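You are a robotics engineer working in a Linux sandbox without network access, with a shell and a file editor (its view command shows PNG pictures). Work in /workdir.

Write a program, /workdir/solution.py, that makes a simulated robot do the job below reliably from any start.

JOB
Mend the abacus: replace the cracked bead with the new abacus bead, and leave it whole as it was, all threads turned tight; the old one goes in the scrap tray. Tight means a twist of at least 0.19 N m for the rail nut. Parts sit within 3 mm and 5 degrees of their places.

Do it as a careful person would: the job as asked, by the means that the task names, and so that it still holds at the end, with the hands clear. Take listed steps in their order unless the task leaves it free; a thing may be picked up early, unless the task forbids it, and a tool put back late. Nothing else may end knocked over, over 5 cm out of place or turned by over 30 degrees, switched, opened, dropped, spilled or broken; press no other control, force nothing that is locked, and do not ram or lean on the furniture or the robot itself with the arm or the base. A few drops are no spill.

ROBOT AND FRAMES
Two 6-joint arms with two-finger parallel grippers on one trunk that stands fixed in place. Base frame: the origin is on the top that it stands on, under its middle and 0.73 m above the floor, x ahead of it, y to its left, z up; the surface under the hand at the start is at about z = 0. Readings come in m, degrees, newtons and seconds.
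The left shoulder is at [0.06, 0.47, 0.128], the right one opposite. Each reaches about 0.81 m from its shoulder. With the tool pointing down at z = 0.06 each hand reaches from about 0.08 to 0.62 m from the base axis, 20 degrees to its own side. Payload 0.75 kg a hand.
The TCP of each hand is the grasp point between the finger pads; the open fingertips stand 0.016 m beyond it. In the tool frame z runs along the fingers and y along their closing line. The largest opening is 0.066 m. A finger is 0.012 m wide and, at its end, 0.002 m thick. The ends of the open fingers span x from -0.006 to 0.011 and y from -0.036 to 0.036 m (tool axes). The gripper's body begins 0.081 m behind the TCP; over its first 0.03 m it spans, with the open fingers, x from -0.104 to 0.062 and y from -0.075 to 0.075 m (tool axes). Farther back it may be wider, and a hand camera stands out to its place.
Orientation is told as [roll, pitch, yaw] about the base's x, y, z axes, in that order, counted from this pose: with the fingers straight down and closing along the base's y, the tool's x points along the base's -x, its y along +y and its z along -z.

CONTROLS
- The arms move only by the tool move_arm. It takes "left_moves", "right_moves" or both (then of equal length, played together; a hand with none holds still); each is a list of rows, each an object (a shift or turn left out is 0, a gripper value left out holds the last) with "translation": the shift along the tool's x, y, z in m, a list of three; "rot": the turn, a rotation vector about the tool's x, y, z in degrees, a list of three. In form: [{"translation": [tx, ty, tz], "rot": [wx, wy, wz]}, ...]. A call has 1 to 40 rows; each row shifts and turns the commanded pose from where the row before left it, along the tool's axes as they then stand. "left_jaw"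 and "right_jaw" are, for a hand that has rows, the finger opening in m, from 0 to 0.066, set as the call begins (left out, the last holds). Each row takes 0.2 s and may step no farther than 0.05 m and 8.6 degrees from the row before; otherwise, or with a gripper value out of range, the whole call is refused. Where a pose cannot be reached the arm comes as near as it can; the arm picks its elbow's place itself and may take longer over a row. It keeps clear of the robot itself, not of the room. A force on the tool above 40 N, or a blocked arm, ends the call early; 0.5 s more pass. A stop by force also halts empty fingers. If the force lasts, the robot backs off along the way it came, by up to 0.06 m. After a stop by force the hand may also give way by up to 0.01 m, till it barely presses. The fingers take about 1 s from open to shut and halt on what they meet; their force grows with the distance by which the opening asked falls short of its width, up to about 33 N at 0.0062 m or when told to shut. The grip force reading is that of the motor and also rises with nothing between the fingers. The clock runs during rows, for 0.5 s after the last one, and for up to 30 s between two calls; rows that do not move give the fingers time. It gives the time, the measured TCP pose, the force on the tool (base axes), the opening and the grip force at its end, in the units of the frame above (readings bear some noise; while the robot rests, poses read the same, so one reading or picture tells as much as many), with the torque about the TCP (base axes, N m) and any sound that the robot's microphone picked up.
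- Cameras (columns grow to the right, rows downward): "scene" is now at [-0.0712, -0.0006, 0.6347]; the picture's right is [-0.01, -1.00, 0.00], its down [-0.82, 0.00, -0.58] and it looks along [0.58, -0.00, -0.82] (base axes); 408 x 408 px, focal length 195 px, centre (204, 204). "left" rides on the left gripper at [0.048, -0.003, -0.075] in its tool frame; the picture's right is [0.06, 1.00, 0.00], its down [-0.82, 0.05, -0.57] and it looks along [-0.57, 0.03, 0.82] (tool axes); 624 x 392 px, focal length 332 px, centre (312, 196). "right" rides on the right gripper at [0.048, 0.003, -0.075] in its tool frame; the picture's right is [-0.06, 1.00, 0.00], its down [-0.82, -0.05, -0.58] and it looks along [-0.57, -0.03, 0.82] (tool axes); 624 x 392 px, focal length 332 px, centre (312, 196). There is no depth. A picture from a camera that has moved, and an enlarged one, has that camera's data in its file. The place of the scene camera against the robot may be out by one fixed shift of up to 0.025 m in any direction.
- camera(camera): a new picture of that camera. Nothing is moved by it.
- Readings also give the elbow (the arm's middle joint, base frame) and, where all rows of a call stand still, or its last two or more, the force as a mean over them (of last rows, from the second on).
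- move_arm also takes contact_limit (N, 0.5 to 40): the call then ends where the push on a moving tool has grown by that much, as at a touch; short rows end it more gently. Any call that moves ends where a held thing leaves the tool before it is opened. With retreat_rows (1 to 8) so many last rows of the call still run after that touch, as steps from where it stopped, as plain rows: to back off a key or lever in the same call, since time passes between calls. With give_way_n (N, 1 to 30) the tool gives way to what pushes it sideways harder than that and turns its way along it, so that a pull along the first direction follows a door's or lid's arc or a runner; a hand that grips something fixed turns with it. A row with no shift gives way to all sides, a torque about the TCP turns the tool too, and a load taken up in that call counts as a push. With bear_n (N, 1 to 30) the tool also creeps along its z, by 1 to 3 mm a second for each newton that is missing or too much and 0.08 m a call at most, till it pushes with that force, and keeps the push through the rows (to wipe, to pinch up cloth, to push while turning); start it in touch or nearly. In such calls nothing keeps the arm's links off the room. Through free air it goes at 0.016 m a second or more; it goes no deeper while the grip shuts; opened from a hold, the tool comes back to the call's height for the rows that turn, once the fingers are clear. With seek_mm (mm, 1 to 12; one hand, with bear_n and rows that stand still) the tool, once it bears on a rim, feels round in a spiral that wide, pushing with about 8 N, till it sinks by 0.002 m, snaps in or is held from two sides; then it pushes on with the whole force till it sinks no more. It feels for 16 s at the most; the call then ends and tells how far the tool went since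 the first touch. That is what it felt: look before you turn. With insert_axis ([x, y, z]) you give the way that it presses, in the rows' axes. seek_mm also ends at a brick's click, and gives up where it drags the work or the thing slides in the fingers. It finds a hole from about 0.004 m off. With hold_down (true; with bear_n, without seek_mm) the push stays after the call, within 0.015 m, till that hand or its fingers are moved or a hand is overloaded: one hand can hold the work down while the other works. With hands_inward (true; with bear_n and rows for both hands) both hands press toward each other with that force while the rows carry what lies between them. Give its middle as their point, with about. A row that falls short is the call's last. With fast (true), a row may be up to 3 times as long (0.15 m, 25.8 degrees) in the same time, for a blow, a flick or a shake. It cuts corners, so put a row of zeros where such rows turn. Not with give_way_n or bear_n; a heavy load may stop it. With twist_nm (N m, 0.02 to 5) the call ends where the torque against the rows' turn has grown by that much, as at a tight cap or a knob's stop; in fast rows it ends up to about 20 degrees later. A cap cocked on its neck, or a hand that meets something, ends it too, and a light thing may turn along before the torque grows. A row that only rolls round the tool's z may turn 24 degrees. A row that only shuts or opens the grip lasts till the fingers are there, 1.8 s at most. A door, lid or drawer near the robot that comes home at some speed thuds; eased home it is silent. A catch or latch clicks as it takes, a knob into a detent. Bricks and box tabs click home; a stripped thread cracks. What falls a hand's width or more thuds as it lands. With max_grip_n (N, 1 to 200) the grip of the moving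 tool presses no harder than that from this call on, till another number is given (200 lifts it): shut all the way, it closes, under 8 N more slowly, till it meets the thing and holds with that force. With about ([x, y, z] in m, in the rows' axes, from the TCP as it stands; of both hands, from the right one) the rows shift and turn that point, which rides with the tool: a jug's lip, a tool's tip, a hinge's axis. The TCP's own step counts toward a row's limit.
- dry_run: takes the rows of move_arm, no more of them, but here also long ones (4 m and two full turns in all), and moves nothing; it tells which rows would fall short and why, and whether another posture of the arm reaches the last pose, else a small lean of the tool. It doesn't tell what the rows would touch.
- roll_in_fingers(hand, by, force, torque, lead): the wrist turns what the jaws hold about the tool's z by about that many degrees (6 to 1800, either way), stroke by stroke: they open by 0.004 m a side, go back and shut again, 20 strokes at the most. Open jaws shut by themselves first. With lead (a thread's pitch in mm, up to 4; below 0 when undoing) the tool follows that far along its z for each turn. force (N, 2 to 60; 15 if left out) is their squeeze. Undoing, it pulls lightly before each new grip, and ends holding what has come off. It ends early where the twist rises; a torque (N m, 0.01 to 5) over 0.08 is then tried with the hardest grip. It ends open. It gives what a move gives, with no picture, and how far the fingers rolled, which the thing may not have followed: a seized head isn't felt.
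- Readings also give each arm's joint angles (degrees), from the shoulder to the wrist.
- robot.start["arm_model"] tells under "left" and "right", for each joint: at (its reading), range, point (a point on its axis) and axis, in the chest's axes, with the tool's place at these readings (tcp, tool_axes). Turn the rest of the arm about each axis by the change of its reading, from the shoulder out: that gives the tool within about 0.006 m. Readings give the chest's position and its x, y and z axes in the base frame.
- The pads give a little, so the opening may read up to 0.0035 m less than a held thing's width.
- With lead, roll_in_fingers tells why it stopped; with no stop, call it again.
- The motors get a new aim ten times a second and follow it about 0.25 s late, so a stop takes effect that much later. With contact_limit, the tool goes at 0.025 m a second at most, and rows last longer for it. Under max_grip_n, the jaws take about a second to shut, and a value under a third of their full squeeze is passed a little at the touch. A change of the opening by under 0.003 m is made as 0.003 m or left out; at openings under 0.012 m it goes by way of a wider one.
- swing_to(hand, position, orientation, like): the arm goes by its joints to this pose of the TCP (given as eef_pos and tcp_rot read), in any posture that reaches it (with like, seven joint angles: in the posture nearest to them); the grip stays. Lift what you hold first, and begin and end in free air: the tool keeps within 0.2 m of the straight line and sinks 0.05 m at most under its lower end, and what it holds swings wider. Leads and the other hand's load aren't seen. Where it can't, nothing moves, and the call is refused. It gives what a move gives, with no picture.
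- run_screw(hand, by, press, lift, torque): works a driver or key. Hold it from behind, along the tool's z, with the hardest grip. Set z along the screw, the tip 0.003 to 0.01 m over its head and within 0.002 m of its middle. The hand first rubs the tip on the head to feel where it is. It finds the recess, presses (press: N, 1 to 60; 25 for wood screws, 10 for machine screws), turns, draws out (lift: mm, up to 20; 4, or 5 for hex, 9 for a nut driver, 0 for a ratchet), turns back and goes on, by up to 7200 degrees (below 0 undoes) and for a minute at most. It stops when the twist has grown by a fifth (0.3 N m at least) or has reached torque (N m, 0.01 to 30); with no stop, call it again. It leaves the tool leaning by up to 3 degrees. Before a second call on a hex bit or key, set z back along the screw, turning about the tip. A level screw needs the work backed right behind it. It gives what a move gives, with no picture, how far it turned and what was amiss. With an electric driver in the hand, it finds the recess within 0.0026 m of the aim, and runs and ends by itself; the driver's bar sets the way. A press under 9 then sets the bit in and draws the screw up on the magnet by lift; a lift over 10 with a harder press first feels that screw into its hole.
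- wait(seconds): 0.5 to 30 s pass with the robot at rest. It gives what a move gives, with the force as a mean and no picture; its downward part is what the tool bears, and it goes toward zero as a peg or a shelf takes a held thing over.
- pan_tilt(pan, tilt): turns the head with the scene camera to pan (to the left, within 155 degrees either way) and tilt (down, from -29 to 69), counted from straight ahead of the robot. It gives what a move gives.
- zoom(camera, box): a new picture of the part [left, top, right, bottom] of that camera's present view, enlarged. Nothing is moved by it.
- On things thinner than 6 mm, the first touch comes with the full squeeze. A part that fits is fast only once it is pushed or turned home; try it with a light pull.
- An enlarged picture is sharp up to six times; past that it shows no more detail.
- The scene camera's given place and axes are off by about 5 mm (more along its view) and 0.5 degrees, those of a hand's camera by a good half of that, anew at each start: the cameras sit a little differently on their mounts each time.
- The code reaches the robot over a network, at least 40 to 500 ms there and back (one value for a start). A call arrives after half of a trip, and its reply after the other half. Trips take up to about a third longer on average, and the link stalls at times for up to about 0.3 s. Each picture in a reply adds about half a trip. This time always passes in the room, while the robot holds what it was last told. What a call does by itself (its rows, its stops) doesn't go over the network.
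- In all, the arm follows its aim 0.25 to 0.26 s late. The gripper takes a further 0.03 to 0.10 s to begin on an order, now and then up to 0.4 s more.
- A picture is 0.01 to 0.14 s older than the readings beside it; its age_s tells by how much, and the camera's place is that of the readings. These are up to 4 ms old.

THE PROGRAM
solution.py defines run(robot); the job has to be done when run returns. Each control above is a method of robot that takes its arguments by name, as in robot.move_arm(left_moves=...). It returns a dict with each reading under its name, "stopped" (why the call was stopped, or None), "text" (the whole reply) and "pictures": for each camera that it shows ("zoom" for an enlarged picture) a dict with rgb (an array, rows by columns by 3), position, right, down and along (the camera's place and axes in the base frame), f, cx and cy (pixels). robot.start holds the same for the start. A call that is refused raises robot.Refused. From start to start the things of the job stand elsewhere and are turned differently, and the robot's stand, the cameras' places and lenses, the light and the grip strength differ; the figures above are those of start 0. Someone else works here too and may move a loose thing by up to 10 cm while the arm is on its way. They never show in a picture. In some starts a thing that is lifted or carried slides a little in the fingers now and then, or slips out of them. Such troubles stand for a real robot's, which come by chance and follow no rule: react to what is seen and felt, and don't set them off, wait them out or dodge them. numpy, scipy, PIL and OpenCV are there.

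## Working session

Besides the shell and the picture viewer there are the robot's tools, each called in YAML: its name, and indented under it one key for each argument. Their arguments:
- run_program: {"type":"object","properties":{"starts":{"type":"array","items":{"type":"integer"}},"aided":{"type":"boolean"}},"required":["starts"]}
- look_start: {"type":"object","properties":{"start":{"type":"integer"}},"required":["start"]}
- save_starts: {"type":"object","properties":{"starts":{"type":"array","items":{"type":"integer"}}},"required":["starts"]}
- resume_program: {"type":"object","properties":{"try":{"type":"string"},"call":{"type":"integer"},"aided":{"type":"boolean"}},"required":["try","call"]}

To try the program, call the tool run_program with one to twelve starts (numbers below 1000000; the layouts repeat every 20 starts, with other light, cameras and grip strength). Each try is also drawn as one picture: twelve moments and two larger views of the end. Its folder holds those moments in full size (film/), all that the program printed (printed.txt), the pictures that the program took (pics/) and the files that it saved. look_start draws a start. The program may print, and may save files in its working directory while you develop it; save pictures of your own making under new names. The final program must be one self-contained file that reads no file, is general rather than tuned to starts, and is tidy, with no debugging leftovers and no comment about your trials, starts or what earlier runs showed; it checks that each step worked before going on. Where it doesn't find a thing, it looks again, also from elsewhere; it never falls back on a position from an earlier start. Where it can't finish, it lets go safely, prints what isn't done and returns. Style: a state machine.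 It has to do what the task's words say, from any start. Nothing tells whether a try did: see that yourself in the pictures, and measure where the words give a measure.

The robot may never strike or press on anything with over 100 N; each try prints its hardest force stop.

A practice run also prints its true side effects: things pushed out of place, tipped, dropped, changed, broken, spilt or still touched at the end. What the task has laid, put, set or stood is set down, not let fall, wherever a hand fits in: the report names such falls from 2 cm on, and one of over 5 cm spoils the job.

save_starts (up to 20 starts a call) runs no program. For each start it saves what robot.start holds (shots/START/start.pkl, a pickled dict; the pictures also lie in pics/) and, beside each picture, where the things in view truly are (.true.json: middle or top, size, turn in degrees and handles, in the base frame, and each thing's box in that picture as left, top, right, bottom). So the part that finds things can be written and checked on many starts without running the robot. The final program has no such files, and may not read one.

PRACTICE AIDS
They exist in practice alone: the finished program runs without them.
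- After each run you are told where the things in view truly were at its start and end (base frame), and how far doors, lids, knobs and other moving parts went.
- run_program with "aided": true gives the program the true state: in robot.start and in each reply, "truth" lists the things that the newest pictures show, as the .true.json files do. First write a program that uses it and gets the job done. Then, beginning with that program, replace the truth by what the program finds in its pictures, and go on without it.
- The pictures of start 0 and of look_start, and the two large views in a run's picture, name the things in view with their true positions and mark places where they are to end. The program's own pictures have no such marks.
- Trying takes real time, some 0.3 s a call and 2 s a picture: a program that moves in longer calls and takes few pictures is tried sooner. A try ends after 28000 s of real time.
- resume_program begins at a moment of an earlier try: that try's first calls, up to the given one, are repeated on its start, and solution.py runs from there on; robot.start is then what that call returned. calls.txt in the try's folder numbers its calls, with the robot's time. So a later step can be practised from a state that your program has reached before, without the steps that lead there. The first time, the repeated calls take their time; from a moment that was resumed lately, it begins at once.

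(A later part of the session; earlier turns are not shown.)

run_program:
  starts: [136,137,138,139,140,141,142,143,144,145,146,147]

```text
start 136: the program ran to its end; ended at 808 s after 587 calls; force stops 0; side effects: none; picture: runs/031_start136/film.png
truly, at the start (base frame, m): abacus bead middle [0.338, 0.168, 0.033], turned -90.0 degrees; abacus bead middle [0.338, 0.134, 0.033], turned -90.0 degrees; abacus bead middle [0.338, 0.1, 0.033], turned -90.0 degrees; abacus bead middle [0.338, 0.066, 0.033], turned -90.0 degrees; abacus bead middle [0.338, 0.032, 0.033], turned -90.0 degrees; abacus beam middle [0.338, 0.1, 0.059], turned -90.0 degrees; abacus bead middle [0.338, 0.168, 0.074], turned -90.0 degrees; abacus bead middle [0.338, 0.168, 0.091], turned -90.0 degrees; abacus bead middle [0.338, 0.168, 0.108], turned -90.0 degrees; abacus bead middle [0.338, 0.168, 0.125], turned -90.0 degrees; abacus bead middle [0.338, 0.134, 0.074], turned -90.0 degrees; abacus bead middle [0.338, 0.134, 0.091], turned -90.0 degrees; abacus bead middle [0.338, 0.134, 0.108], turned -90.0 degrees; abacus bead middle [0.338, 0.134, 0.125], turned -90.0 degrees; abacus bead middle [0.338, 0.1, 0.074], turned -90.0 degrees; abacus bead middle [0.231, -0.055, 0.009], turned 132.0 degrees
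truly, at the end (base frame, m): abacus bead middle [0.339, 0.169, 0.033], turned -90.0 degrees; abacus bead middle [0.338, 0.135, 0.033], turned -90.0 degrees; abacus bead middle [0.338, 0.101, 0.033], turned -90.0 degrees; abacus bead middle [0.338, 0.067, 0.033], turned -90.0 degrees; abacus bead middle [0.338, 0.033, 0.033], turned -90.0 degrees; abacus beam middle [0.338, 0.101, 0.059], turned -90.0 degrees; abacus bead middle [0.338, 0.169, 0.074], turned -90.0 degrees; abacus bead middle [0.338, 0.169, 0.091], turned -90.0 degrees; abacus bead middle [0.338, 0.169, 0.108], turned -90.0 degrees; abacus bead middle [0.338, 0.169, 0.125], turned -90.0 degrees; abacus bead middle [0.338, 0.135, 0.074], turned -90.0 degrees; abacus bead middle [0.338, 0.135, 0.091], turned -90.0 degrees; abacus bead middle [0.338, 0.135, 0.108], turned -90.0 degrees; abacus bead middle [0.338, 0.135, 0.125], turned -90.0 degrees; abacus bead middle [0.338, 0.1, 0.074], turned -90.0 degrees; abacus bead middle [0.338, 0.101, 0.091], turned 112.0 degrees
The abacus is mended, its nuts held against 0.44 and 0.43 N m, and the cracked bead is in the scrap tray.

start 137: the program ran to its end; ended at 1025 s after 627 calls; force stops 0; side effects: none; picture: runs/031_start137/film.png
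truly, at the start (base frame, m): abacus bead middle [0.338, 0.168, 0.033], turned -90.0 degrees; abacus bead middle [0.338, 0.134, 0.033], turned -90.0 degrees; abacus bead middle [0.338, 0.1, 0.033], turned -90.0 degrees; abacus bead middle [0.338, 0.066, 0.033], turned -90.0 degrees; abacus bead middle [0.338, 0.032, 0.033], turned -90.0 degrees; abacus beam middle [0.338, 0.1, 0.059], turned -90.0 degrees; abacus bead middle [0.338, 0.168, 0.074], turned -90.0 degrees; abacus bead middle [0.338, 0.168, 0.091], turned -90.0 degrees; abacus bead middle [0.338, 0.168, 0.108], turned -90.0 degrees; abacus bead middle [0.338, 0.168, 0.125], turned -90.0 degrees; abacus bead middle [0.338, 0.134, 0.074], turned -90.0 degrees; abacus bead middle [0.338, 0.134, 0.091], turned -90.0 degrees; abacus bead middle [0.338, 0.134, 0.108], turned -90.0 degrees; abacus bead middle [0.338, 0.134, 0.125], turned -90.0 degrees; abacus bead middle [0.338, 0.1, 0.074], turned -90.0 degrees; abacus bead middle [0.195, 0.01, 0.009], turned -167.0 degrees
truly, at the end (base frame, m): abacus bead middle [0.338, 0.168, 0.033], turned -90.0 degrees; abacus bead middle [0.338, 0.134, 0.033], turned -90.0 degrees; abacus bead middle [0.338, 0.1, 0.033], turned -90.0 degrees; abacus bead middle [0.338, 0.066, 0.033], turned -91.0 degrees; abacus bead middle [0.338, 0.032, 0.033], turned -91.0 degrees; abacus beam middle [0.338, 0.1, 0.059], turned -90.0 degrees; abacus bead middle [0.338, 0.168, 0.074], turned -90.0 degrees; abacus bead middle [0.338, 0.168, 0.091], turned -90.0 degrees; abacus bead middle [0.338, 0.168, 0.108], turned -90.0 degrees; abacus bead middle [0.338, 0.168, 0.125], turned -90.0 degrees; abacus bead middle [0.338, 0.134, 0.074], turned -90.0 degrees; abacus bead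 middle [0.338, 0.134, 0.091], turned -90.0 degrees; abacus bead middle [0.338, 0.134, 0.108], turned -90.0 degrees; abacus bead middle [0.338, 0.134, 0.125], turned -90.0 degrees; abacus bead middle [0.338, 0.1, 0.074], turned -90.0 degrees; abacus bead middle [0.338, 0.1, 0.091], turned 177.0 degrees
The abacus is mended, its nuts held against 0.45 and 0.53 N m, and the cracked bead is in the scrap tray.

start 138: the program ran to its end; ended at 903 s after 647 calls; force stops 0; side effects: none; picture: runs/031_start138/film.png
truly, at the start (base frame, m): abacus beam middle [0.288, 0.15, 0.059], turned -90.0 degrees; abacus bead middle [0.444, 0.142, 0.009], turned -141.0 degrees; abacus rail middle [0.288, 0.15, 0.156], turned -90.0 degrees; rail nut middle [0.288, 0.246, 0.17], turned -90.0 degrees; rail nut middle [0.288, 0.054, 0.17], turned -90.0 degrees; soroban scrap top [0.402, -0.072, 0.004], turned -178.0 degrees; abacus frame middle [0.288, 0.15, 0.091], turned -90.0 degrees; leaflet middle [0.52, 0.523, 0.133], turned -102.0 degrees
truly, at the end (base frame, m): abacus bead middle [0.288, 0.219, 0.033], turned -90.0 degrees; abacus bead middle [0.288, 0.184, 0.033], turned -90.0 degrees; abacus bead middle [0.288, 0.15, 0.033], turned -90.0 degrees; abacus bead middle [0.288, 0.116, 0.033], turned -90.0 degrees; abacus bead middle [0.288, 0.082, 0.033], turned -90.0 degrees; abacus beam middle [0.288, 0.15, 0.059], turned -90.0 degrees; abacus bead middle [0.288, 0.218, 0.074], turned -90.0 degrees; abacus bead middle [0.288, 0.218, 0.091], turned -90.0 degrees; abacus bead middle [0.288, 0.218, 0.108], turned -90.0 degrees; abacus bead middle [0.288, 0.218, 0.125], turned -90.0 degrees; abacus bead middle [0.288, 0.184, 0.074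], turned -90.0 degrees; abacus bead middle [0.288, 0.184, 0.091], turned -90.0 degrees; abacus bead middle [0.288, 0.184, 0.108], turned -90.0 degrees; abacus bead middle [0.288, 0.184, 0.125], turned -90.0 degrees; abacus bead middle [0.288, 0.15, 0.074], turned -90.0 degrees; abacus bead middle [0.288, 0.15, 0.091], turned -143.0 degrees
Interrupted in set_down (far rail nut): stopped in row 24 (left hand): the held thing left the tool
Interrupted in put_on (bead): stopped in row 6 (left hand): the held thing left the tool
The abacus is mended, its nuts held against 0.48 and 0.49 N m, and the cracked bead is in the scrap tray.

start 139: the program ran to its end; ended at 943 s after 614 calls; force stops 0; side effects: none; picture: runs/031_start139/film.png
truly, at the start (base frame, m): abacus bead middle [0.338, 0.168, 0.033], turned -90.0 degrees; abacus bead middle [0.338, 0.134, 0.033], turned -90.0 degrees; abacus bead middle [0.338, 0.1, 0.033], turned -90.0 degrees; abacus bead middle [0.338, 0.066, 0.033], turned -90.0 degrees; abacus bead middle [0.338, 0.032, 0.033], turned -90.0 degrees; abacus beam middle [0.338, 0.1, 0.059], turned -90.0 degrees; abacus bead middle [0.338, 0.168, 0.074], turned -90.0 degrees; abacus bead middle [0.338, 0.168, 0.091], turned -90.0 degrees; abacus bead middle [0.338, 0.168, 0.108], turned -90.0 degrees; abacus bead middle [0.338, 0.168, 0.125], turned -90.0 degrees; abacus bead middle [0.338, 0.134, 0.074], turned -90.0 degrees; abacus bead middle [0.338, 0.134, 0.091], turned -90.0 degrees; abacus bead middle [0.338, 0.134, 0.108], turned -90.0 degrees; abacus bead middle [0.338, 0.134, 0.125], turned -90.0 degrees; abacus bead middle [0.338, 0.1, 0.074], turned -90.0 degrees; abacus bead middle [0.234, 0.095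, 0.009], turned -43.0 degrees
truly, at the end (base frame, m): abacus bead middle [0.338, 0.168, 0.033], turned -90.0 degrees; abacus bead middle [0.338, 0.134, 0.033], turned -90.0 degrees; abacus bead middle [0.338, 0.099, 0.033], turned -90.0 degrees; abacus bead middle [0.338, 0.065, 0.033], turned -90.0 degrees; abacus bead middle [0.338, 0.031, 0.033], turned -90.0 degrees; abacus beam middle [0.338, 0.1, 0.059], turned -90.0 degrees; abacus bead middle [0.338, 0.167, 0.074], turned -90.0 degrees; abacus bead middle [0.338, 0.167, 0.091], turned -90.0 degrees; abacus bead middle [0.338, 0.167, 0.108], turned -90.0 degrees; abacus bead middle [0.338, 0.167, 0.125], turned -90.0 degrees; abacus bead middle [0.338, 0.133, 0.074], turned -90.0 degrees; abacus bead middle [0.338, 0.133, 0.091], turned -90.0 degrees; abacus bead middle [0.338, 0.134, 0.108], turned -90.0 degrees; abacus bead middle [0.338, 0.134, 0.125], turned -90.0 degrees; abacus bead middle [0.338, 0.1, 0.074], turned -90.0 degrees; abacus bead middle [0.338, 0.099, 0.091], turned 50.0 degrees
The abacus is mended, its nuts held against 0.44 and 0.38 N m, and the cracked bead is in the scrap tray.

start 140: the program ran to its end; ended at 901 s after 615 calls; force stops 0; side effects: none; picture: runs/031_start140/film.png
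truly, at the start (base frame, m): abacus bead middle [0.338, 0.168, 0.033], turned -90.0 degrees; abacus bead middle [0.338, 0.134, 0.033], turned -90.0 degrees; abacus bead middle [0.338, 0.1, 0.033], turned -90.0 degrees; abacus bead middle [0.338, 0.066, 0.033], turned -90.0 degrees; abacus bead middle [0.338, 0.032, 0.033], turned -90.0 degrees; abacus beam middle [0.338, 0.1, 0.059], turned -90.0 degrees; abacus bead middle [0.338, 0.168, 0.074], turned -90.0 degrees; abacus bead middle [0.338, 0.168, 0.091], turned -90.0 degrees; abacus bead middle [0.338, 0.168, 0.108], turned -90.0 degrees; abacus bead middle [0.338, 0.168, 0.125], turned -90.0 degrees; abacus bead middle [0.338, 0.134, 0.074], turned -90.0 degrees; abacus bead middle [0.338, 0.134, 0.091], turned -90.0 degrees; abacus bead middle [0.338, 0.134, 0.108], turned -90.0 degrees; abacus bead middle [0.338, 0.134, 0.125], turned -90.0 degrees; abacus bead middle [0.338, 0.1, 0.074], turned -90.0 degrees; abacus bead middle [0.196, -0.002, 0.009], turned 164.0 degrees
truly, at the end (base frame, m): abacus bead middle [0.338, 0.169, 0.033], turned -90.0 degrees; abacus bead middle [0.338, 0.135, 0.033], turned -90.0 degrees; abacus bead middle [0.338, 0.1, 0.033], turned -90.0 degrees; abacus bead middle [0.338, 0.066, 0.033], turned -90.0 degrees; abacus bead middle [0.337, 0.032, 0.033], turned -90.0 degrees; abacus beam middle [0.338, 0.1, 0.059], turned -90.0 degrees; abacus bead middle [0.338, 0.168, 0.074], turned -90.0 degrees; abacus bead middle [0.338, 0.168, 0.091], turned -90.0 degrees; abacus bead middle [0.338, 0.168, 0.108], turned -90.0 degrees; abacus bead middle [0.338, 0.168, 0.125], turned -90.0 degrees; abacus bead middle [0.338, 0.134, 0.074], turned -90.0 degrees; abacus bead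 middle [0.338, 0.134, 0.091], turned -90.0 degrees; abacus bead middle [0.338, 0.134, 0.108], turned -90.0 degrees; abacus bead middle [0.338, 0.134, 0.125], turned -90.0 degrees; abacus bead middle [0.338, 0.1, 0.074], turned -90.0 degrees; abacus bead middle [0.338, 0.1, 0.091], turned 157.0 degrees
The abacus is mended, its nuts held against 0.43 and 0.41 N m, and the cracked bead is in the scrap tray.

start 141: the program ran to its end; ended at 825 s after 598 calls; force stops 0; side effects: none; picture: runs/031_start141/film.png
truly, at the start (base frame, m): abacus bead middle [0.338, 0.168, 0.033], turned -90.0 degrees; abacus bead middle [0.338, 0.134, 0.033], turned -90.0 degrees; abacus bead middle [0.338, 0.1, 0.033], turned -90.0 degrees; abacus bead middle [0.338, 0.066, 0.033], turned -90.0 degrees; abacus bead middle [0.338, 0.032, 0.033], turned -90.0 degrees; abacus beam middle [0.338, 0.1, 0.059], turned -90.0 degrees; abacus bead middle [0.338, 0.168, 0.074], turned -90.0 degrees; abacus bead middle [0.338, 0.168, 0.091], turned -90.0 degrees; abacus bead middle [0.338, 0.168, 0.108], turned -90.0 degrees; abacus bead middle [0.338, 0.168, 0.125], turned -90.0 degrees; abacus bead middle [0.338, 0.134, 0.074], turned -90.0 degrees; abacus bead middle [0.338, 0.134, 0.091], turned -90.0 degrees; abacus bead middle [0.338, 0.134, 0.108], turned -90.0 degrees; abacus bead middle [0.338, 0.134, 0.125], turned -90.0 degrees; abacus bead middle [0.338, 0.1, 0.074], turned -90.0 degrees; abacus bead middle [0.197, 0.057, 0.009], turned 133.0 degrees
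truly, at the end (base frame, m): abacus bead middle [0.339, 0.169, 0.033], turned -90.0 degrees; abacus bead middle [0.339, 0.135, 0.033], turned -90.0 degrees; abacus bead middle [0.338, 0.101, 0.033], turned -90.0 degrees; abacus bead middle [0.338, 0.067, 0.033], turned -90.0 degrees; abacus bead middle [0.338, 0.033, 0.033], turned -90.0 degrees; abacus beam middle [0.338, 0.101, 0.059], turned -90.0 degrees; abacus bead middle [0.338, 0.169, 0.074], turned -90.0 degrees; abacus bead middle [0.338, 0.169, 0.091], turned -90.0 degrees; abacus bead middle [0.338, 0.169, 0.108], turned -90.0 degrees; abacus bead middle [0.338, 0.169, 0.125], turned -91.0 degrees; abacus bead middle [0.338, 0.135, 0.074], turned -90.0 degrees; abacus bead middle [0.338, 0.135, 0.091], turned -90.0 degrees; abacus bead middle [0.338, 0.135, 0.108], turned -90.0 degrees; abacus bead middle [0.338, 0.135, 0.125], turned -91.0 degrees; abacus bead middle [0.338, 0.101, 0.074], turned -90.0 degrees; abacus bead middle [0.338, 0.101, 0.091], turned 113.0 degrees
Interrupted in set_down (bead): stopped in row 22 (left hand): the held thing left the tool
The abacus is mended, its nuts held against 0.52 and 0.48 N m, and the cracked bead is in the scrap tray.

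start 142: the program ran to its end; ended at 829 s after 617 calls; force stops 0; side effects: none; picture: runs/031_start142/film.png
truly, at the start (base frame, m): abacus bead middle [0.338, 0.168, 0.033], turned -90.0 degrees; abacus bead middle [0.338, 0.134, 0.033], turned -90.0 degrees; abacus bead middle [0.338, 0.1, 0.033], turned -90.0 degrees; abacus bead middle [0.338, 0.066, 0.033], turned -90.0 degrees; abacus bead middle [0.338, 0.032, 0.033], turned -90.0 degrees; abacus beam middle [0.338, 0.1, 0.059], turned -90.0 degrees; abacus bead middle [0.338, 0.168, 0.074], turned -90.0 degrees; abacus bead middle [0.338, 0.168, 0.091], turned -90.0 degrees; abacus bead middle [0.338, 0.168, 0.108], turned -90.0 degrees; abacus bead middle [0.338, 0.168, 0.125], turned -90.0 degrees; abacus bead middle [0.338, 0.134, 0.074], turned -90.0 degrees; abacus bead middle [0.338, 0.134, 0.091], turned -90.0 degrees; abacus bead middle [0.338, 0.134, 0.108], turned -90.0 degrees; abacus bead middle [0.338, 0.134, 0.125], turned -90.0 degrees; abacus bead middle [0.338, 0.1, 0.074], turned -90.0 degrees; abacus bead middle [0.141, 0.07, 0.009], turned -133.0 degrees
truly, at the end (base frame, m): abacus bead middle [0.339, 0.169, 0.033], turned -90.0 degrees; abacus bead middle [0.339, 0.134, 0.033], turned -90.0 degrees; abacus bead middle [0.338, 0.1, 0.033], turned -90.0 degrees; abacus bead middle [0.338, 0.066, 0.033], turned -90.0 degrees; abacus bead middle [0.338, 0.032, 0.033], turned -90.0 degrees; abacus beam middle [0.338, 0.1, 0.059], turned -90.0 degrees; abacus bead middle [0.338, 0.168, 0.074], turned -90.0 degrees; abacus bead middle [0.338, 0.168, 0.091], turned -90.0 degrees; abacus bead middle [0.338, 0.168, 0.108], turned -90.0 degrees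; abacus bead middle [0.338, 0.168, 0.125], turned -90.0 degrees; abacus bead middle [0.338, 0.134, 0.074], turned -90.0 degrees; abacus bead middle [0.338, 0.134, 0.091], turned -90.0 degrees; abacus bead middle [0.338, 0.134, 0.108], turned -90.0 degrees; abacus bead middle [0.338, 0.134, 0.125], turned -90.0 degrees; abacus bead middle [0.338, 0.1, 0.074], turned -90.0 degrees; abacus bead middle [0.338, 0.1, 0.091], turned -76.0 degrees
The abacus is mended, its nuts held against 0.39 and 0.51 N m, and the cracked bead is in the scrap tray.

start 143: the program ran to its end; ended at 857 s after 545 calls; force stops 0; side effects: none; picture: runs/031_start143/film.png
truly, at the start (base frame, m): abacus beam middle [0.188, 0.15, 0.059], turned -90.0 degrees; abacus bead middle [0.188, 0.218, 0.125], turned -90.0 degrees; abacus bead middle [0.188, 0.184, 0.125], turned -90.0 degrees; abacus bead middle [0.264, 0.007, 0.009], turned 92.0 degrees; abacus bead middle [0.188, 0.15, 0.125], turned -90.0 degrees; abacus bead middle [0.188, 0.116, 0.125], turned -90.0 degrees; abacus bead middle [0.188, 0.082, 0.125], turned -90.0 degrees; abacus rail middle [0.188, 0.15, 0.156], turned -90.0 degrees; rail nut middle [0.188, 0.246, 0.17], turned -90.0 degrees; rail nut middle [0.188, 0.054, 0.17], turned -90.0 degrees; soroban scrap top [0.255, -0.092, 0.004], turned 166.0 degrees; leaflet middle [0.51, 0.445, 0.133], turned -84.0 degrees; abacus frame middle [0.188, 0.15, 0.091], turned -90.0 degrees; polish tin middle [0.538, -0.37, 0.013], turned -90.0 degrees
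truly, at the end (base frame, m): abacus bead middle [0.188, 0.219, 0.033], turned -90.0 degrees; abacus bead middle [0.188, 0.185, 0.033], turned -90.0 degrees; abacus bead middle [0.188, 0.151, 0.033], turned -90.0 degrees; abacus bead middle [0.188, 0.117, 0.033], turned -90.0 degrees; abacus bead middle [0.188, 0.083, 0.033], turned -90.0 degrees; abacus beam middle [0.188, 0.15, 0.059], turned -90.0 degrees; abacus bead middle [0.188, 0.218, 0.074], turned -90.0 degrees; abacus bead middle [0.188, 0.218, 0.091], turned -90.0 degrees; abacus bead middle [0.188, 0.218, 0.108], turned -90.0 degrees; abacus bead middle [0.188, 0.218, 0.125], turned -90.0 degrees; abacus bead middle [0.188, 0.184, 0.074], turned -90.0 degrees; abacus bead middle [0.188, 0.184, 0.091], turned -90.0 degrees; abacus bead middle [0.188, 0.184, 0.108], turned -90.0 degrees; abacus bead middle [0.188, 0.184, 0.125], turned -90.0 degrees; abacus bead middle [0.188, 0.15, 0.074], turned -90.0 degrees; abacus bead middle [0.188, 0.151, 0.091], turned 32.0 degrees
The abacus is mended, its nuts held against 0.37 and 0.50 N m, and the cracked bead is in the scrap tray.

start 144: the program ran to its end; ended at 928 s after 566 calls; force stops 0; side effects: none; picture: runs/031_start144/film.png
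truly, at the start (base frame, m): abacus beam middle [0.288, 0.0, 0.059], turned -90.0 degrees; abacus bead middle [0.288, 0.068, 0.125], turned -90.0 degrees; abacus bead middle [0.288, 0.034, 0.125], turned -90.0 degrees; abacus bead middle [0.13, -0.023, 0.009], turned -77.0 degrees; abacus bead middle [0.288, 0.0, 0.125], turned -90.0 degrees; abacus bead middle [0.288, -0.034, 0.125], turned -90.0 degrees; abacus bead middle [0.288, -0.068, 0.125], turned -90.0 degrees; abacus rail middle [0.288, 0.0, 0.156], turned -90.0 degrees; rail nut middle [0.288, 0.096, 0.17], turned -90.0 degrees; rail nut middle [0.288, -0.096, 0.17], turned -90.0 degrees; soroban scrap top [0.379, -0.186, 0.004], turned 13.0 degrees; abacus frame middle [0.288, 0.0, 0.091], turned -90.0 degrees; scrap tray middle [0.379, -0.186, 0.013], turned 13.0 degrees; leaflet middle [0.626, 0.297, 0.133], turned -85.0 degrees
truly, at the end (base frame, m): abacus bead middle [0.288, 0.068, 0.033], turned -90.0 degrees; abacus bead middle [0.288, 0.034, 0.033], turned -90.0 degrees; abacus bead middle [0.288, 0.0, 0.033], turned -90.0 degrees; abacus bead middle [0.288, -0.034, 0.033], turned -90.0 degrees; abacus bead middle [0.288, -0.068, 0.033], turned -90.0 degrees; abacus beam middle [0.288, 0.0, 0.059], turned -90.0 degrees; abacus bead middle [0.288, 0.068, 0.074], turned -90.0 degrees; abacus bead middle [0.288, 0.068, 0.091], turned -90.0 degrees; abacus bead middle [0.288, 0.068, 0.108], turned -90.0 degrees; abacus bead middle [0.288, 0.068, 0.125], turned -90.0 degrees; abacus bead middle [0.288, 0.034, 0.074], turned -90.0 degrees; abacus bead middle [0.288, 0.034, 0.091], turned -90.0 degrees; abacus bead middle [0.288, 0.034, 0.108], turned -90.0 degrees; abacus bead middle [0.288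, 0.034, 0.125], turned -90.0 degrees; abacus bead middle [0.288, 0.0, 0.074], turned -90.0 degrees; abacus bead middle [0.288, 0.001, 0.091], turned -97.0 degrees
The abacus is mended, its nuts held against 0.47 and 0.48 N m, and the cracked bead is in the scrap tray.

start 145: the program ran to its end; ended at 958 s after 566 calls; force stops 0; side effects: none; picture: runs/031_start145/film.png
truly, at the start (base frame, m): abacus bead middle [0.338, 0.218, 0.033], turned -90.0 degrees; abacus bead middle [0.338, 0.184, 0.033], turned -90.0 degrees; abacus bead middle [0.338, 0.15, 0.033], turned -90.0 degrees; abacus bead middle [0.338, 0.116, 0.033], turned -90.0 degrees; abacus bead middle [0.338, 0.082, 0.033], turned -90.0 degrees; abacus beam middle [0.338, 0.15, 0.059], turned -90.0 degrees; abacus bead middle [0.338, 0.218, 0.074], turned -90.0 degrees; abacus bead middle [0.338, 0.218, 0.091], turned -90.0 degrees; abacus bead middle [0.338, 0.218, 0.108], turned -90.0 degrees; abacus bead middle [0.338, 0.218, 0.125], turned -90.0 degrees; abacus bead middle [0.338, 0.184, 0.074], turned -90.0 degrees; abacus bead middle [0.338, 0.184, 0.091], turned -90.0 degrees; abacus bead middle [0.338, 0.184, 0.108], turned -90.0 degrees; abacus bead middle [0.338, 0.184, 0.125], turned -90.0 degrees; abacus bead middle [0.338, 0.15, 0.074], turned -90.0 degrees; abacus bead middle [0.248, 0.188, 0.009], turned -62.0 degrees
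truly, at the end (base frame, m): abacus bead middle [0.339, 0.218, 0.033], turned -91.0 degrees; abacus bead middle [0.339, 0.184, 0.033], turned -91.0 degrees; abacus bead middle [0.338, 0.15, 0.033], turned -90.0 degrees; abacus bead middle [0.338, 0.116, 0.033], turned -90.0 degrees; abacus bead middle [0.338, 0.082, 0.033], turned -90.0 degrees; abacus beam middle [0.338, 0.15, 0.059], turned -90.0 degrees; abacus bead middle [0.339, 0.218, 0.074], turned -90.0 degrees; abacus bead middle [0.339, 0.218, 0.091], turned -90.0 degrees; abacus bead middle [0.339, 0.218, 0.108], turned -90.0 degrees; abacus bead middle [0.339, 0.218, 0.125], turned -90.0 degrees; abacus bead middle [0.339, 0.184, 0.074], turned -90.0 degrees; abacus bead middle [0.339, 0.184, 0.091], turned -90.0 degrees; abacus bead middle [0.339, 0.184, 0.108], turned -90.0 degrees; abacus bead middle [0.339, 0.184, 0.125], turned -90.0 degrees; abacus bead middle [0.338, 0.15, 0.074], turned -90.0 degrees; abacus bead middle [0.338, 0.15, 0.091], turned -99.0 degrees
The abacus is mended, its nuts held against 0.43 and 0.43 N m, and the cracked bead is in the scrap tray.

start 146: the program ran to its end; ended at 748 s after 460 calls; force stops 0; side effects: none; picture: runs/031_start146/film.png
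truly, at the start (base frame, m): abacus beam middle [0.238, 0.1, 0.059], turned -90.0 degrees; abacus bead middle [0.238, 0.168, 0.125], turned -90.0 degrees; abacus bead middle [0.238, 0.134, 0.125], turned -90.0 degrees; abacus bead middle [0.328, 0.257, 0.009], turned 106.0 degrees; abacus bead middle [0.238, 0.1, 0.125], turned -90.0 degrees; abacus bead middle [0.238, 0.066, 0.125], turned -90.0 degrees; abacus bead middle [0.238, 0.032, 0.125], turned -90.0 degrees; abacus rail middle [0.238, 0.1, 0.156], turned -90.0 degrees; rail nut middle [0.238, 0.196, 0.17], turned -90.0 degrees; rail nut middle [0.238, 0.004, 0.17], turned -90.0 degrees; soroban scrap top [0.274, -0.142, 0.004], turned -155.0 degrees; abacus frame middle [0.238, 0.1, 0.091], turned -90.0 degrees; leaflet middle [0.499, 0.278, 0.133], turned -98.0 degrees; scrap tray middle [0.274, -0.142, 0.013], turned -155.0 degrees
truly, at the end (base frame, m): abacus bead middle [0.238, 0.133, 0.033], turned -90.0 degrees; abacus bead middle [0.238, 0.099, 0.033], turned -90.0 degrees; abacus bead middle [0.238, 0.066, 0.033], turned -90.0 degrees; abacus bead middle [0.237, 0.031, 0.033], turned -90.0 degrees; abacus beam middle [0.238, 0.1, 0.059], turned -90.0 degrees; abacus bead middle [0.238, 0.168, 0.074], turned -90.0 degrees; abacus bead middle [0.238, 0.168, 0.091], turned -90.0 degrees; abacus bead middle [0.238, 0.168, 0.108], turned -90.0 degrees; abacus bead middle [0.238, 0.168, 0.125], turned -90.0 degrees; abacus bead middle [0.238, 0.134, 0.074], turned -90.0 degrees; abacus bead middle [0.238, 0.134, 0.091], turned -90.0 degrees; abacus bead middle [0.238, 0.134, 0.108], turned -90.0 degrees; abacus bead middle [0.238, 0.134, 0.125], turned -90.0 degrees; abacus bead middle [0.238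, 0.1, 0.074], turned -90.0 degrees; abacus bead middle [0.238, 0.099, 0.091], turned -90.0 degrees; abacus bead middle [0.238, 0.1, 0.108], turned -86.0 degrees
Interrupted in put_on (rail): stopped in row 6 (left hand): the held thing left the tool
Not done: the rail was not found within reach; the rail is not in its place; the near rail nut is not in its place; the far rail nut is not in its place.

start 147: the program ran to its end; ended at 934 s after 586 calls; force stops 0; side effects: none; picture: runs/031_start147/film.png
truly, at the start (base frame, m): abacus bead middle [0.338, 0.168, 0.033], turned -90.0 degrees; abacus bead middle [0.338, 0.134, 0.033], turned -90.0 degrees; abacus bead middle [0.338, 0.1, 0.033], turned -90.0 degrees; abacus bead middle [0.338, 0.066, 0.033], turned -90.0 degrees; abacus bead middle [0.338, 0.032, 0.033], turned -90.0 degrees; abacus beam middle [0.338, 0.1, 0.059], turned -90.0 degrees; abacus bead middle [0.338, 0.168, 0.074], turned -90.0 degrees; abacus bead middle [0.338, 0.168, 0.091], turned -90.0 degrees; abacus bead middle [0.338, 0.168, 0.108], turned -90.0 degrees; abacus bead middle [0.338, 0.168, 0.125], turned -90.0 degrees; abacus bead middle [0.338, 0.134, 0.074], turned -90.0 degrees; abacus bead middle [0.338, 0.134, 0.091], turned -90.0 degrees; abacus bead middle [0.338, 0.134, 0.108], turned -90.0 degrees; abacus bead middle [0.338, 0.134, 0.125], turned -90.0 degrees; abacus bead middle [0.338, 0.1, 0.074], turned -90.0 degrees; abacus bead middle [0.434, -0.113, 0.009], turned -146.0 degrees
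truly, at the end (base frame, m): abacus bead middle [0.338, 0.168, 0.033], turned -90.0 degrees; abacus bead middle [0.338, 0.134, 0.033], turned -90.0 degrees; abacus bead middle [0.338, 0.1, 0.033], turned -90.0 degrees; abacus bead middle [0.339, 0.065, 0.033], turned -90.0 degrees; abacus bead middle [0.339, 0.032, 0.033], turned -90.0 degrees; abacus beam middle [0.338, 0.1, 0.059], turned -90.0 degrees; abacus bead middle [0.338, 0.167, 0.074], turned -90.0 degrees; abacus bead middle [0.338, 0.167, 0.091], turned -90.0 degrees; abacus bead middle [0.338, 0.167, 0.108], turned -90.0 degrees; abacus bead middle [0.338, 0.167, 0.125], turned -90.0 degrees; abacus bead middle [0.338, 0.133, 0.074], turned -90.0 degrees; abacus bead middle [0.338, 0.133, 0.091], turned -90.0 degrees; abacus bead middle [0.338, 0.133, 0.108], turned -90.0 degrees; abacus bead middle [0.338, 0.133, 0.125], turned -90.0 degrees; abacus bead middle [0.338, 0.1, 0.074], turned -90.0 degrees; abacus bead middle [0.338, 0.1, 0.091], turned -132.0 degrees
Interrupted in set_down (new bead): stopped in row 24 (right hand): the held thing left the tool
The abacus is mended, its nuts held against 0.36 and 0.48 N m, and the cracked bead is in the scrap tray.
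```

```bash
cd /workdir; cmp solution.py runs/031_start146/solution.py && echo same; ls runs/031_start146/pics | grep -v json | tail -32 | tr '\n' ' '
```

```text
same
440_left.png 442_left.png 444_left.png 446_left.png 448_left.png 450_scene.png 451_zoom.png 452_zoom.png 453_zoom.png 455_left.png 457_left.png 459_left.png 461_left.png 464_right.png 466_right.png 469_right.png 471_right.png 473_right.png 476_left.png 479_right.png 483_left.png 485_left.png 487_left.png 489_left.png 492_right.png 495_left.png 497_left.png 499_left.png 502_left.png 504_left.png 506_left.png 508_left.png 
```

View /workdir/runs/031_start146/film.png

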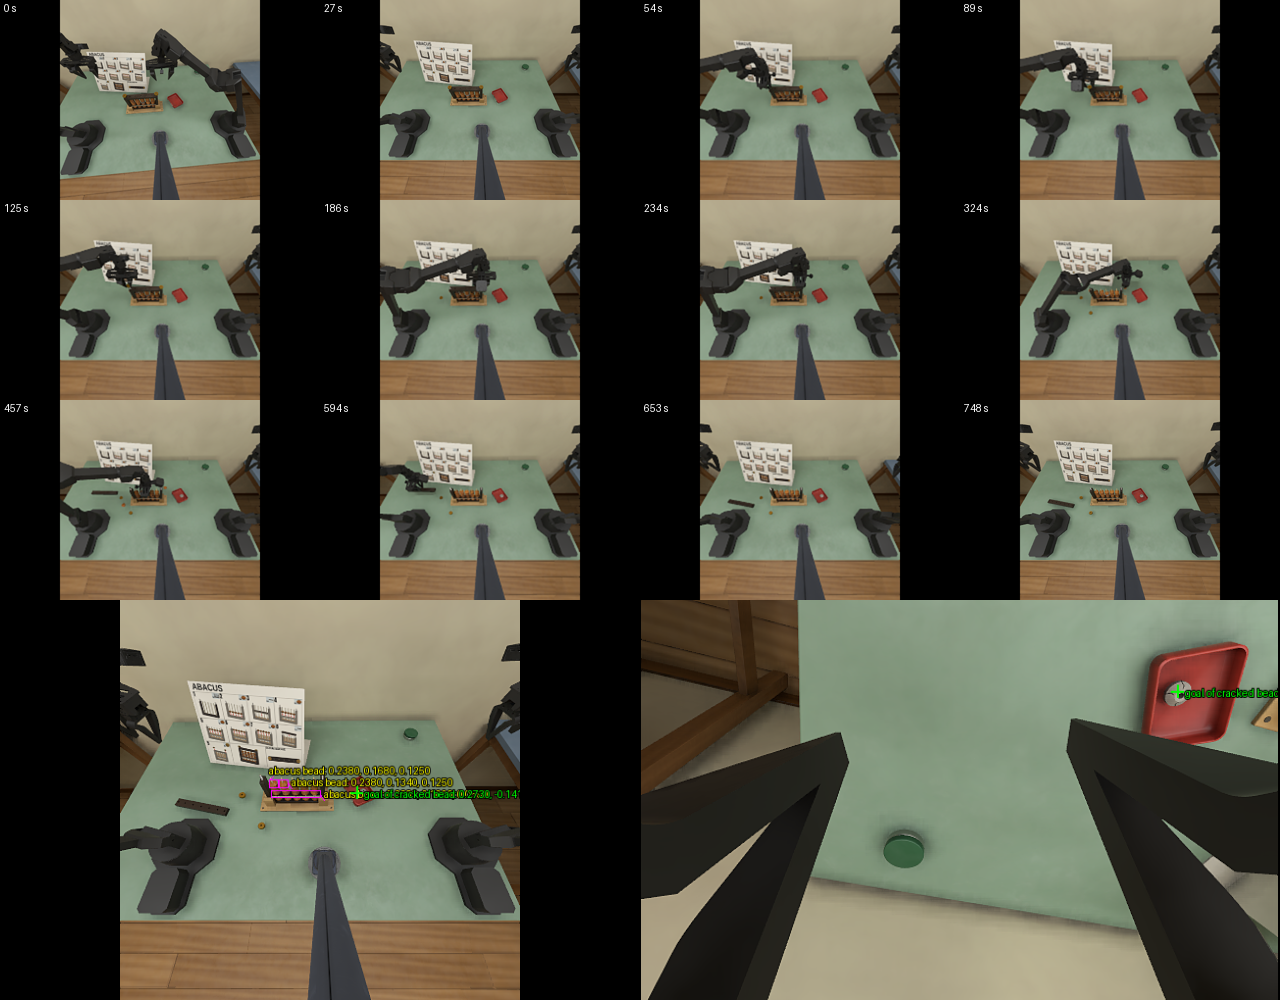

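```bash
cd /workdir; ls; ls runs | tail -30; ls runs/031_start136 runs/031_start136/film; cat runs/031_start146/printed.txt; tail -30 runs/031_start146/calls.txt
```

```text
__pycache__
build.sh
lg.sh
mont.py
mv.py
old
pics
runs
shots
solution.py
src
st.sh
start0
tmp
vv.sh
026_start122
027_start124
027_start125
027_start126
027_start127
027_start128
027_start129
027_start130
027_start131
027_start132
027_start133
027_start134
027_start135
028_start126
029_start126
030_start124
030_start127
030_start134
031_start136
031_start137
031_start138
031_start139
031_start140
031_start141
031_start142
031_start143
031_start144
031_start145
031_start146
031_start147
runs/031_start136:
calls.txt
film
film.png
pics
printed.txt
solution.py

runs/031_start136/film:
00_0s.png
01_25s.png
02_57s.png
03_93s.png
04_144s.png
05_199s.png
06_251s.png
07_353s.png
08_494s.png
09_611s.png
10_718s.png
11_808s.png
Interrupted in put_on (rail): stopped in row 6 (left hand): the held thing left the tool
Not done: the rail was not found within reach; the rail is not in its place; the near rail nut is not in its place; the far rail nut is not in its place.
431 680.4 s move_arm
432 680.5 s camera
433 684.3 s move_arm
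434 690.5 s move_arm
435 690.6 s camera
436 694.2 s move_arm
437 694.4 s camera
438 698.8 s move_arm
439 698.9 s camera
440 700.9 s move_arm
441 701.0 s camera
442 705.0 s move_arm
443 709.8 s move_arm
444 709.9 s camera
445 715.5 s move_arm
446 717.9 s move_arm
447 718.1 s camera
448 722.2 s move_arm
449 722.3 s camera
450 726.8 s move_arm
451 726.9 s camera
452 733.2 s move_arm
453 733.3 s camera
454 738.0 s move_arm
455 738.1 s camera
456 740.2 s move_arm
457 740.3 s camera
458 742.8 s move_arm
459 742.9 s camera
460 748.3 s move_arm
```

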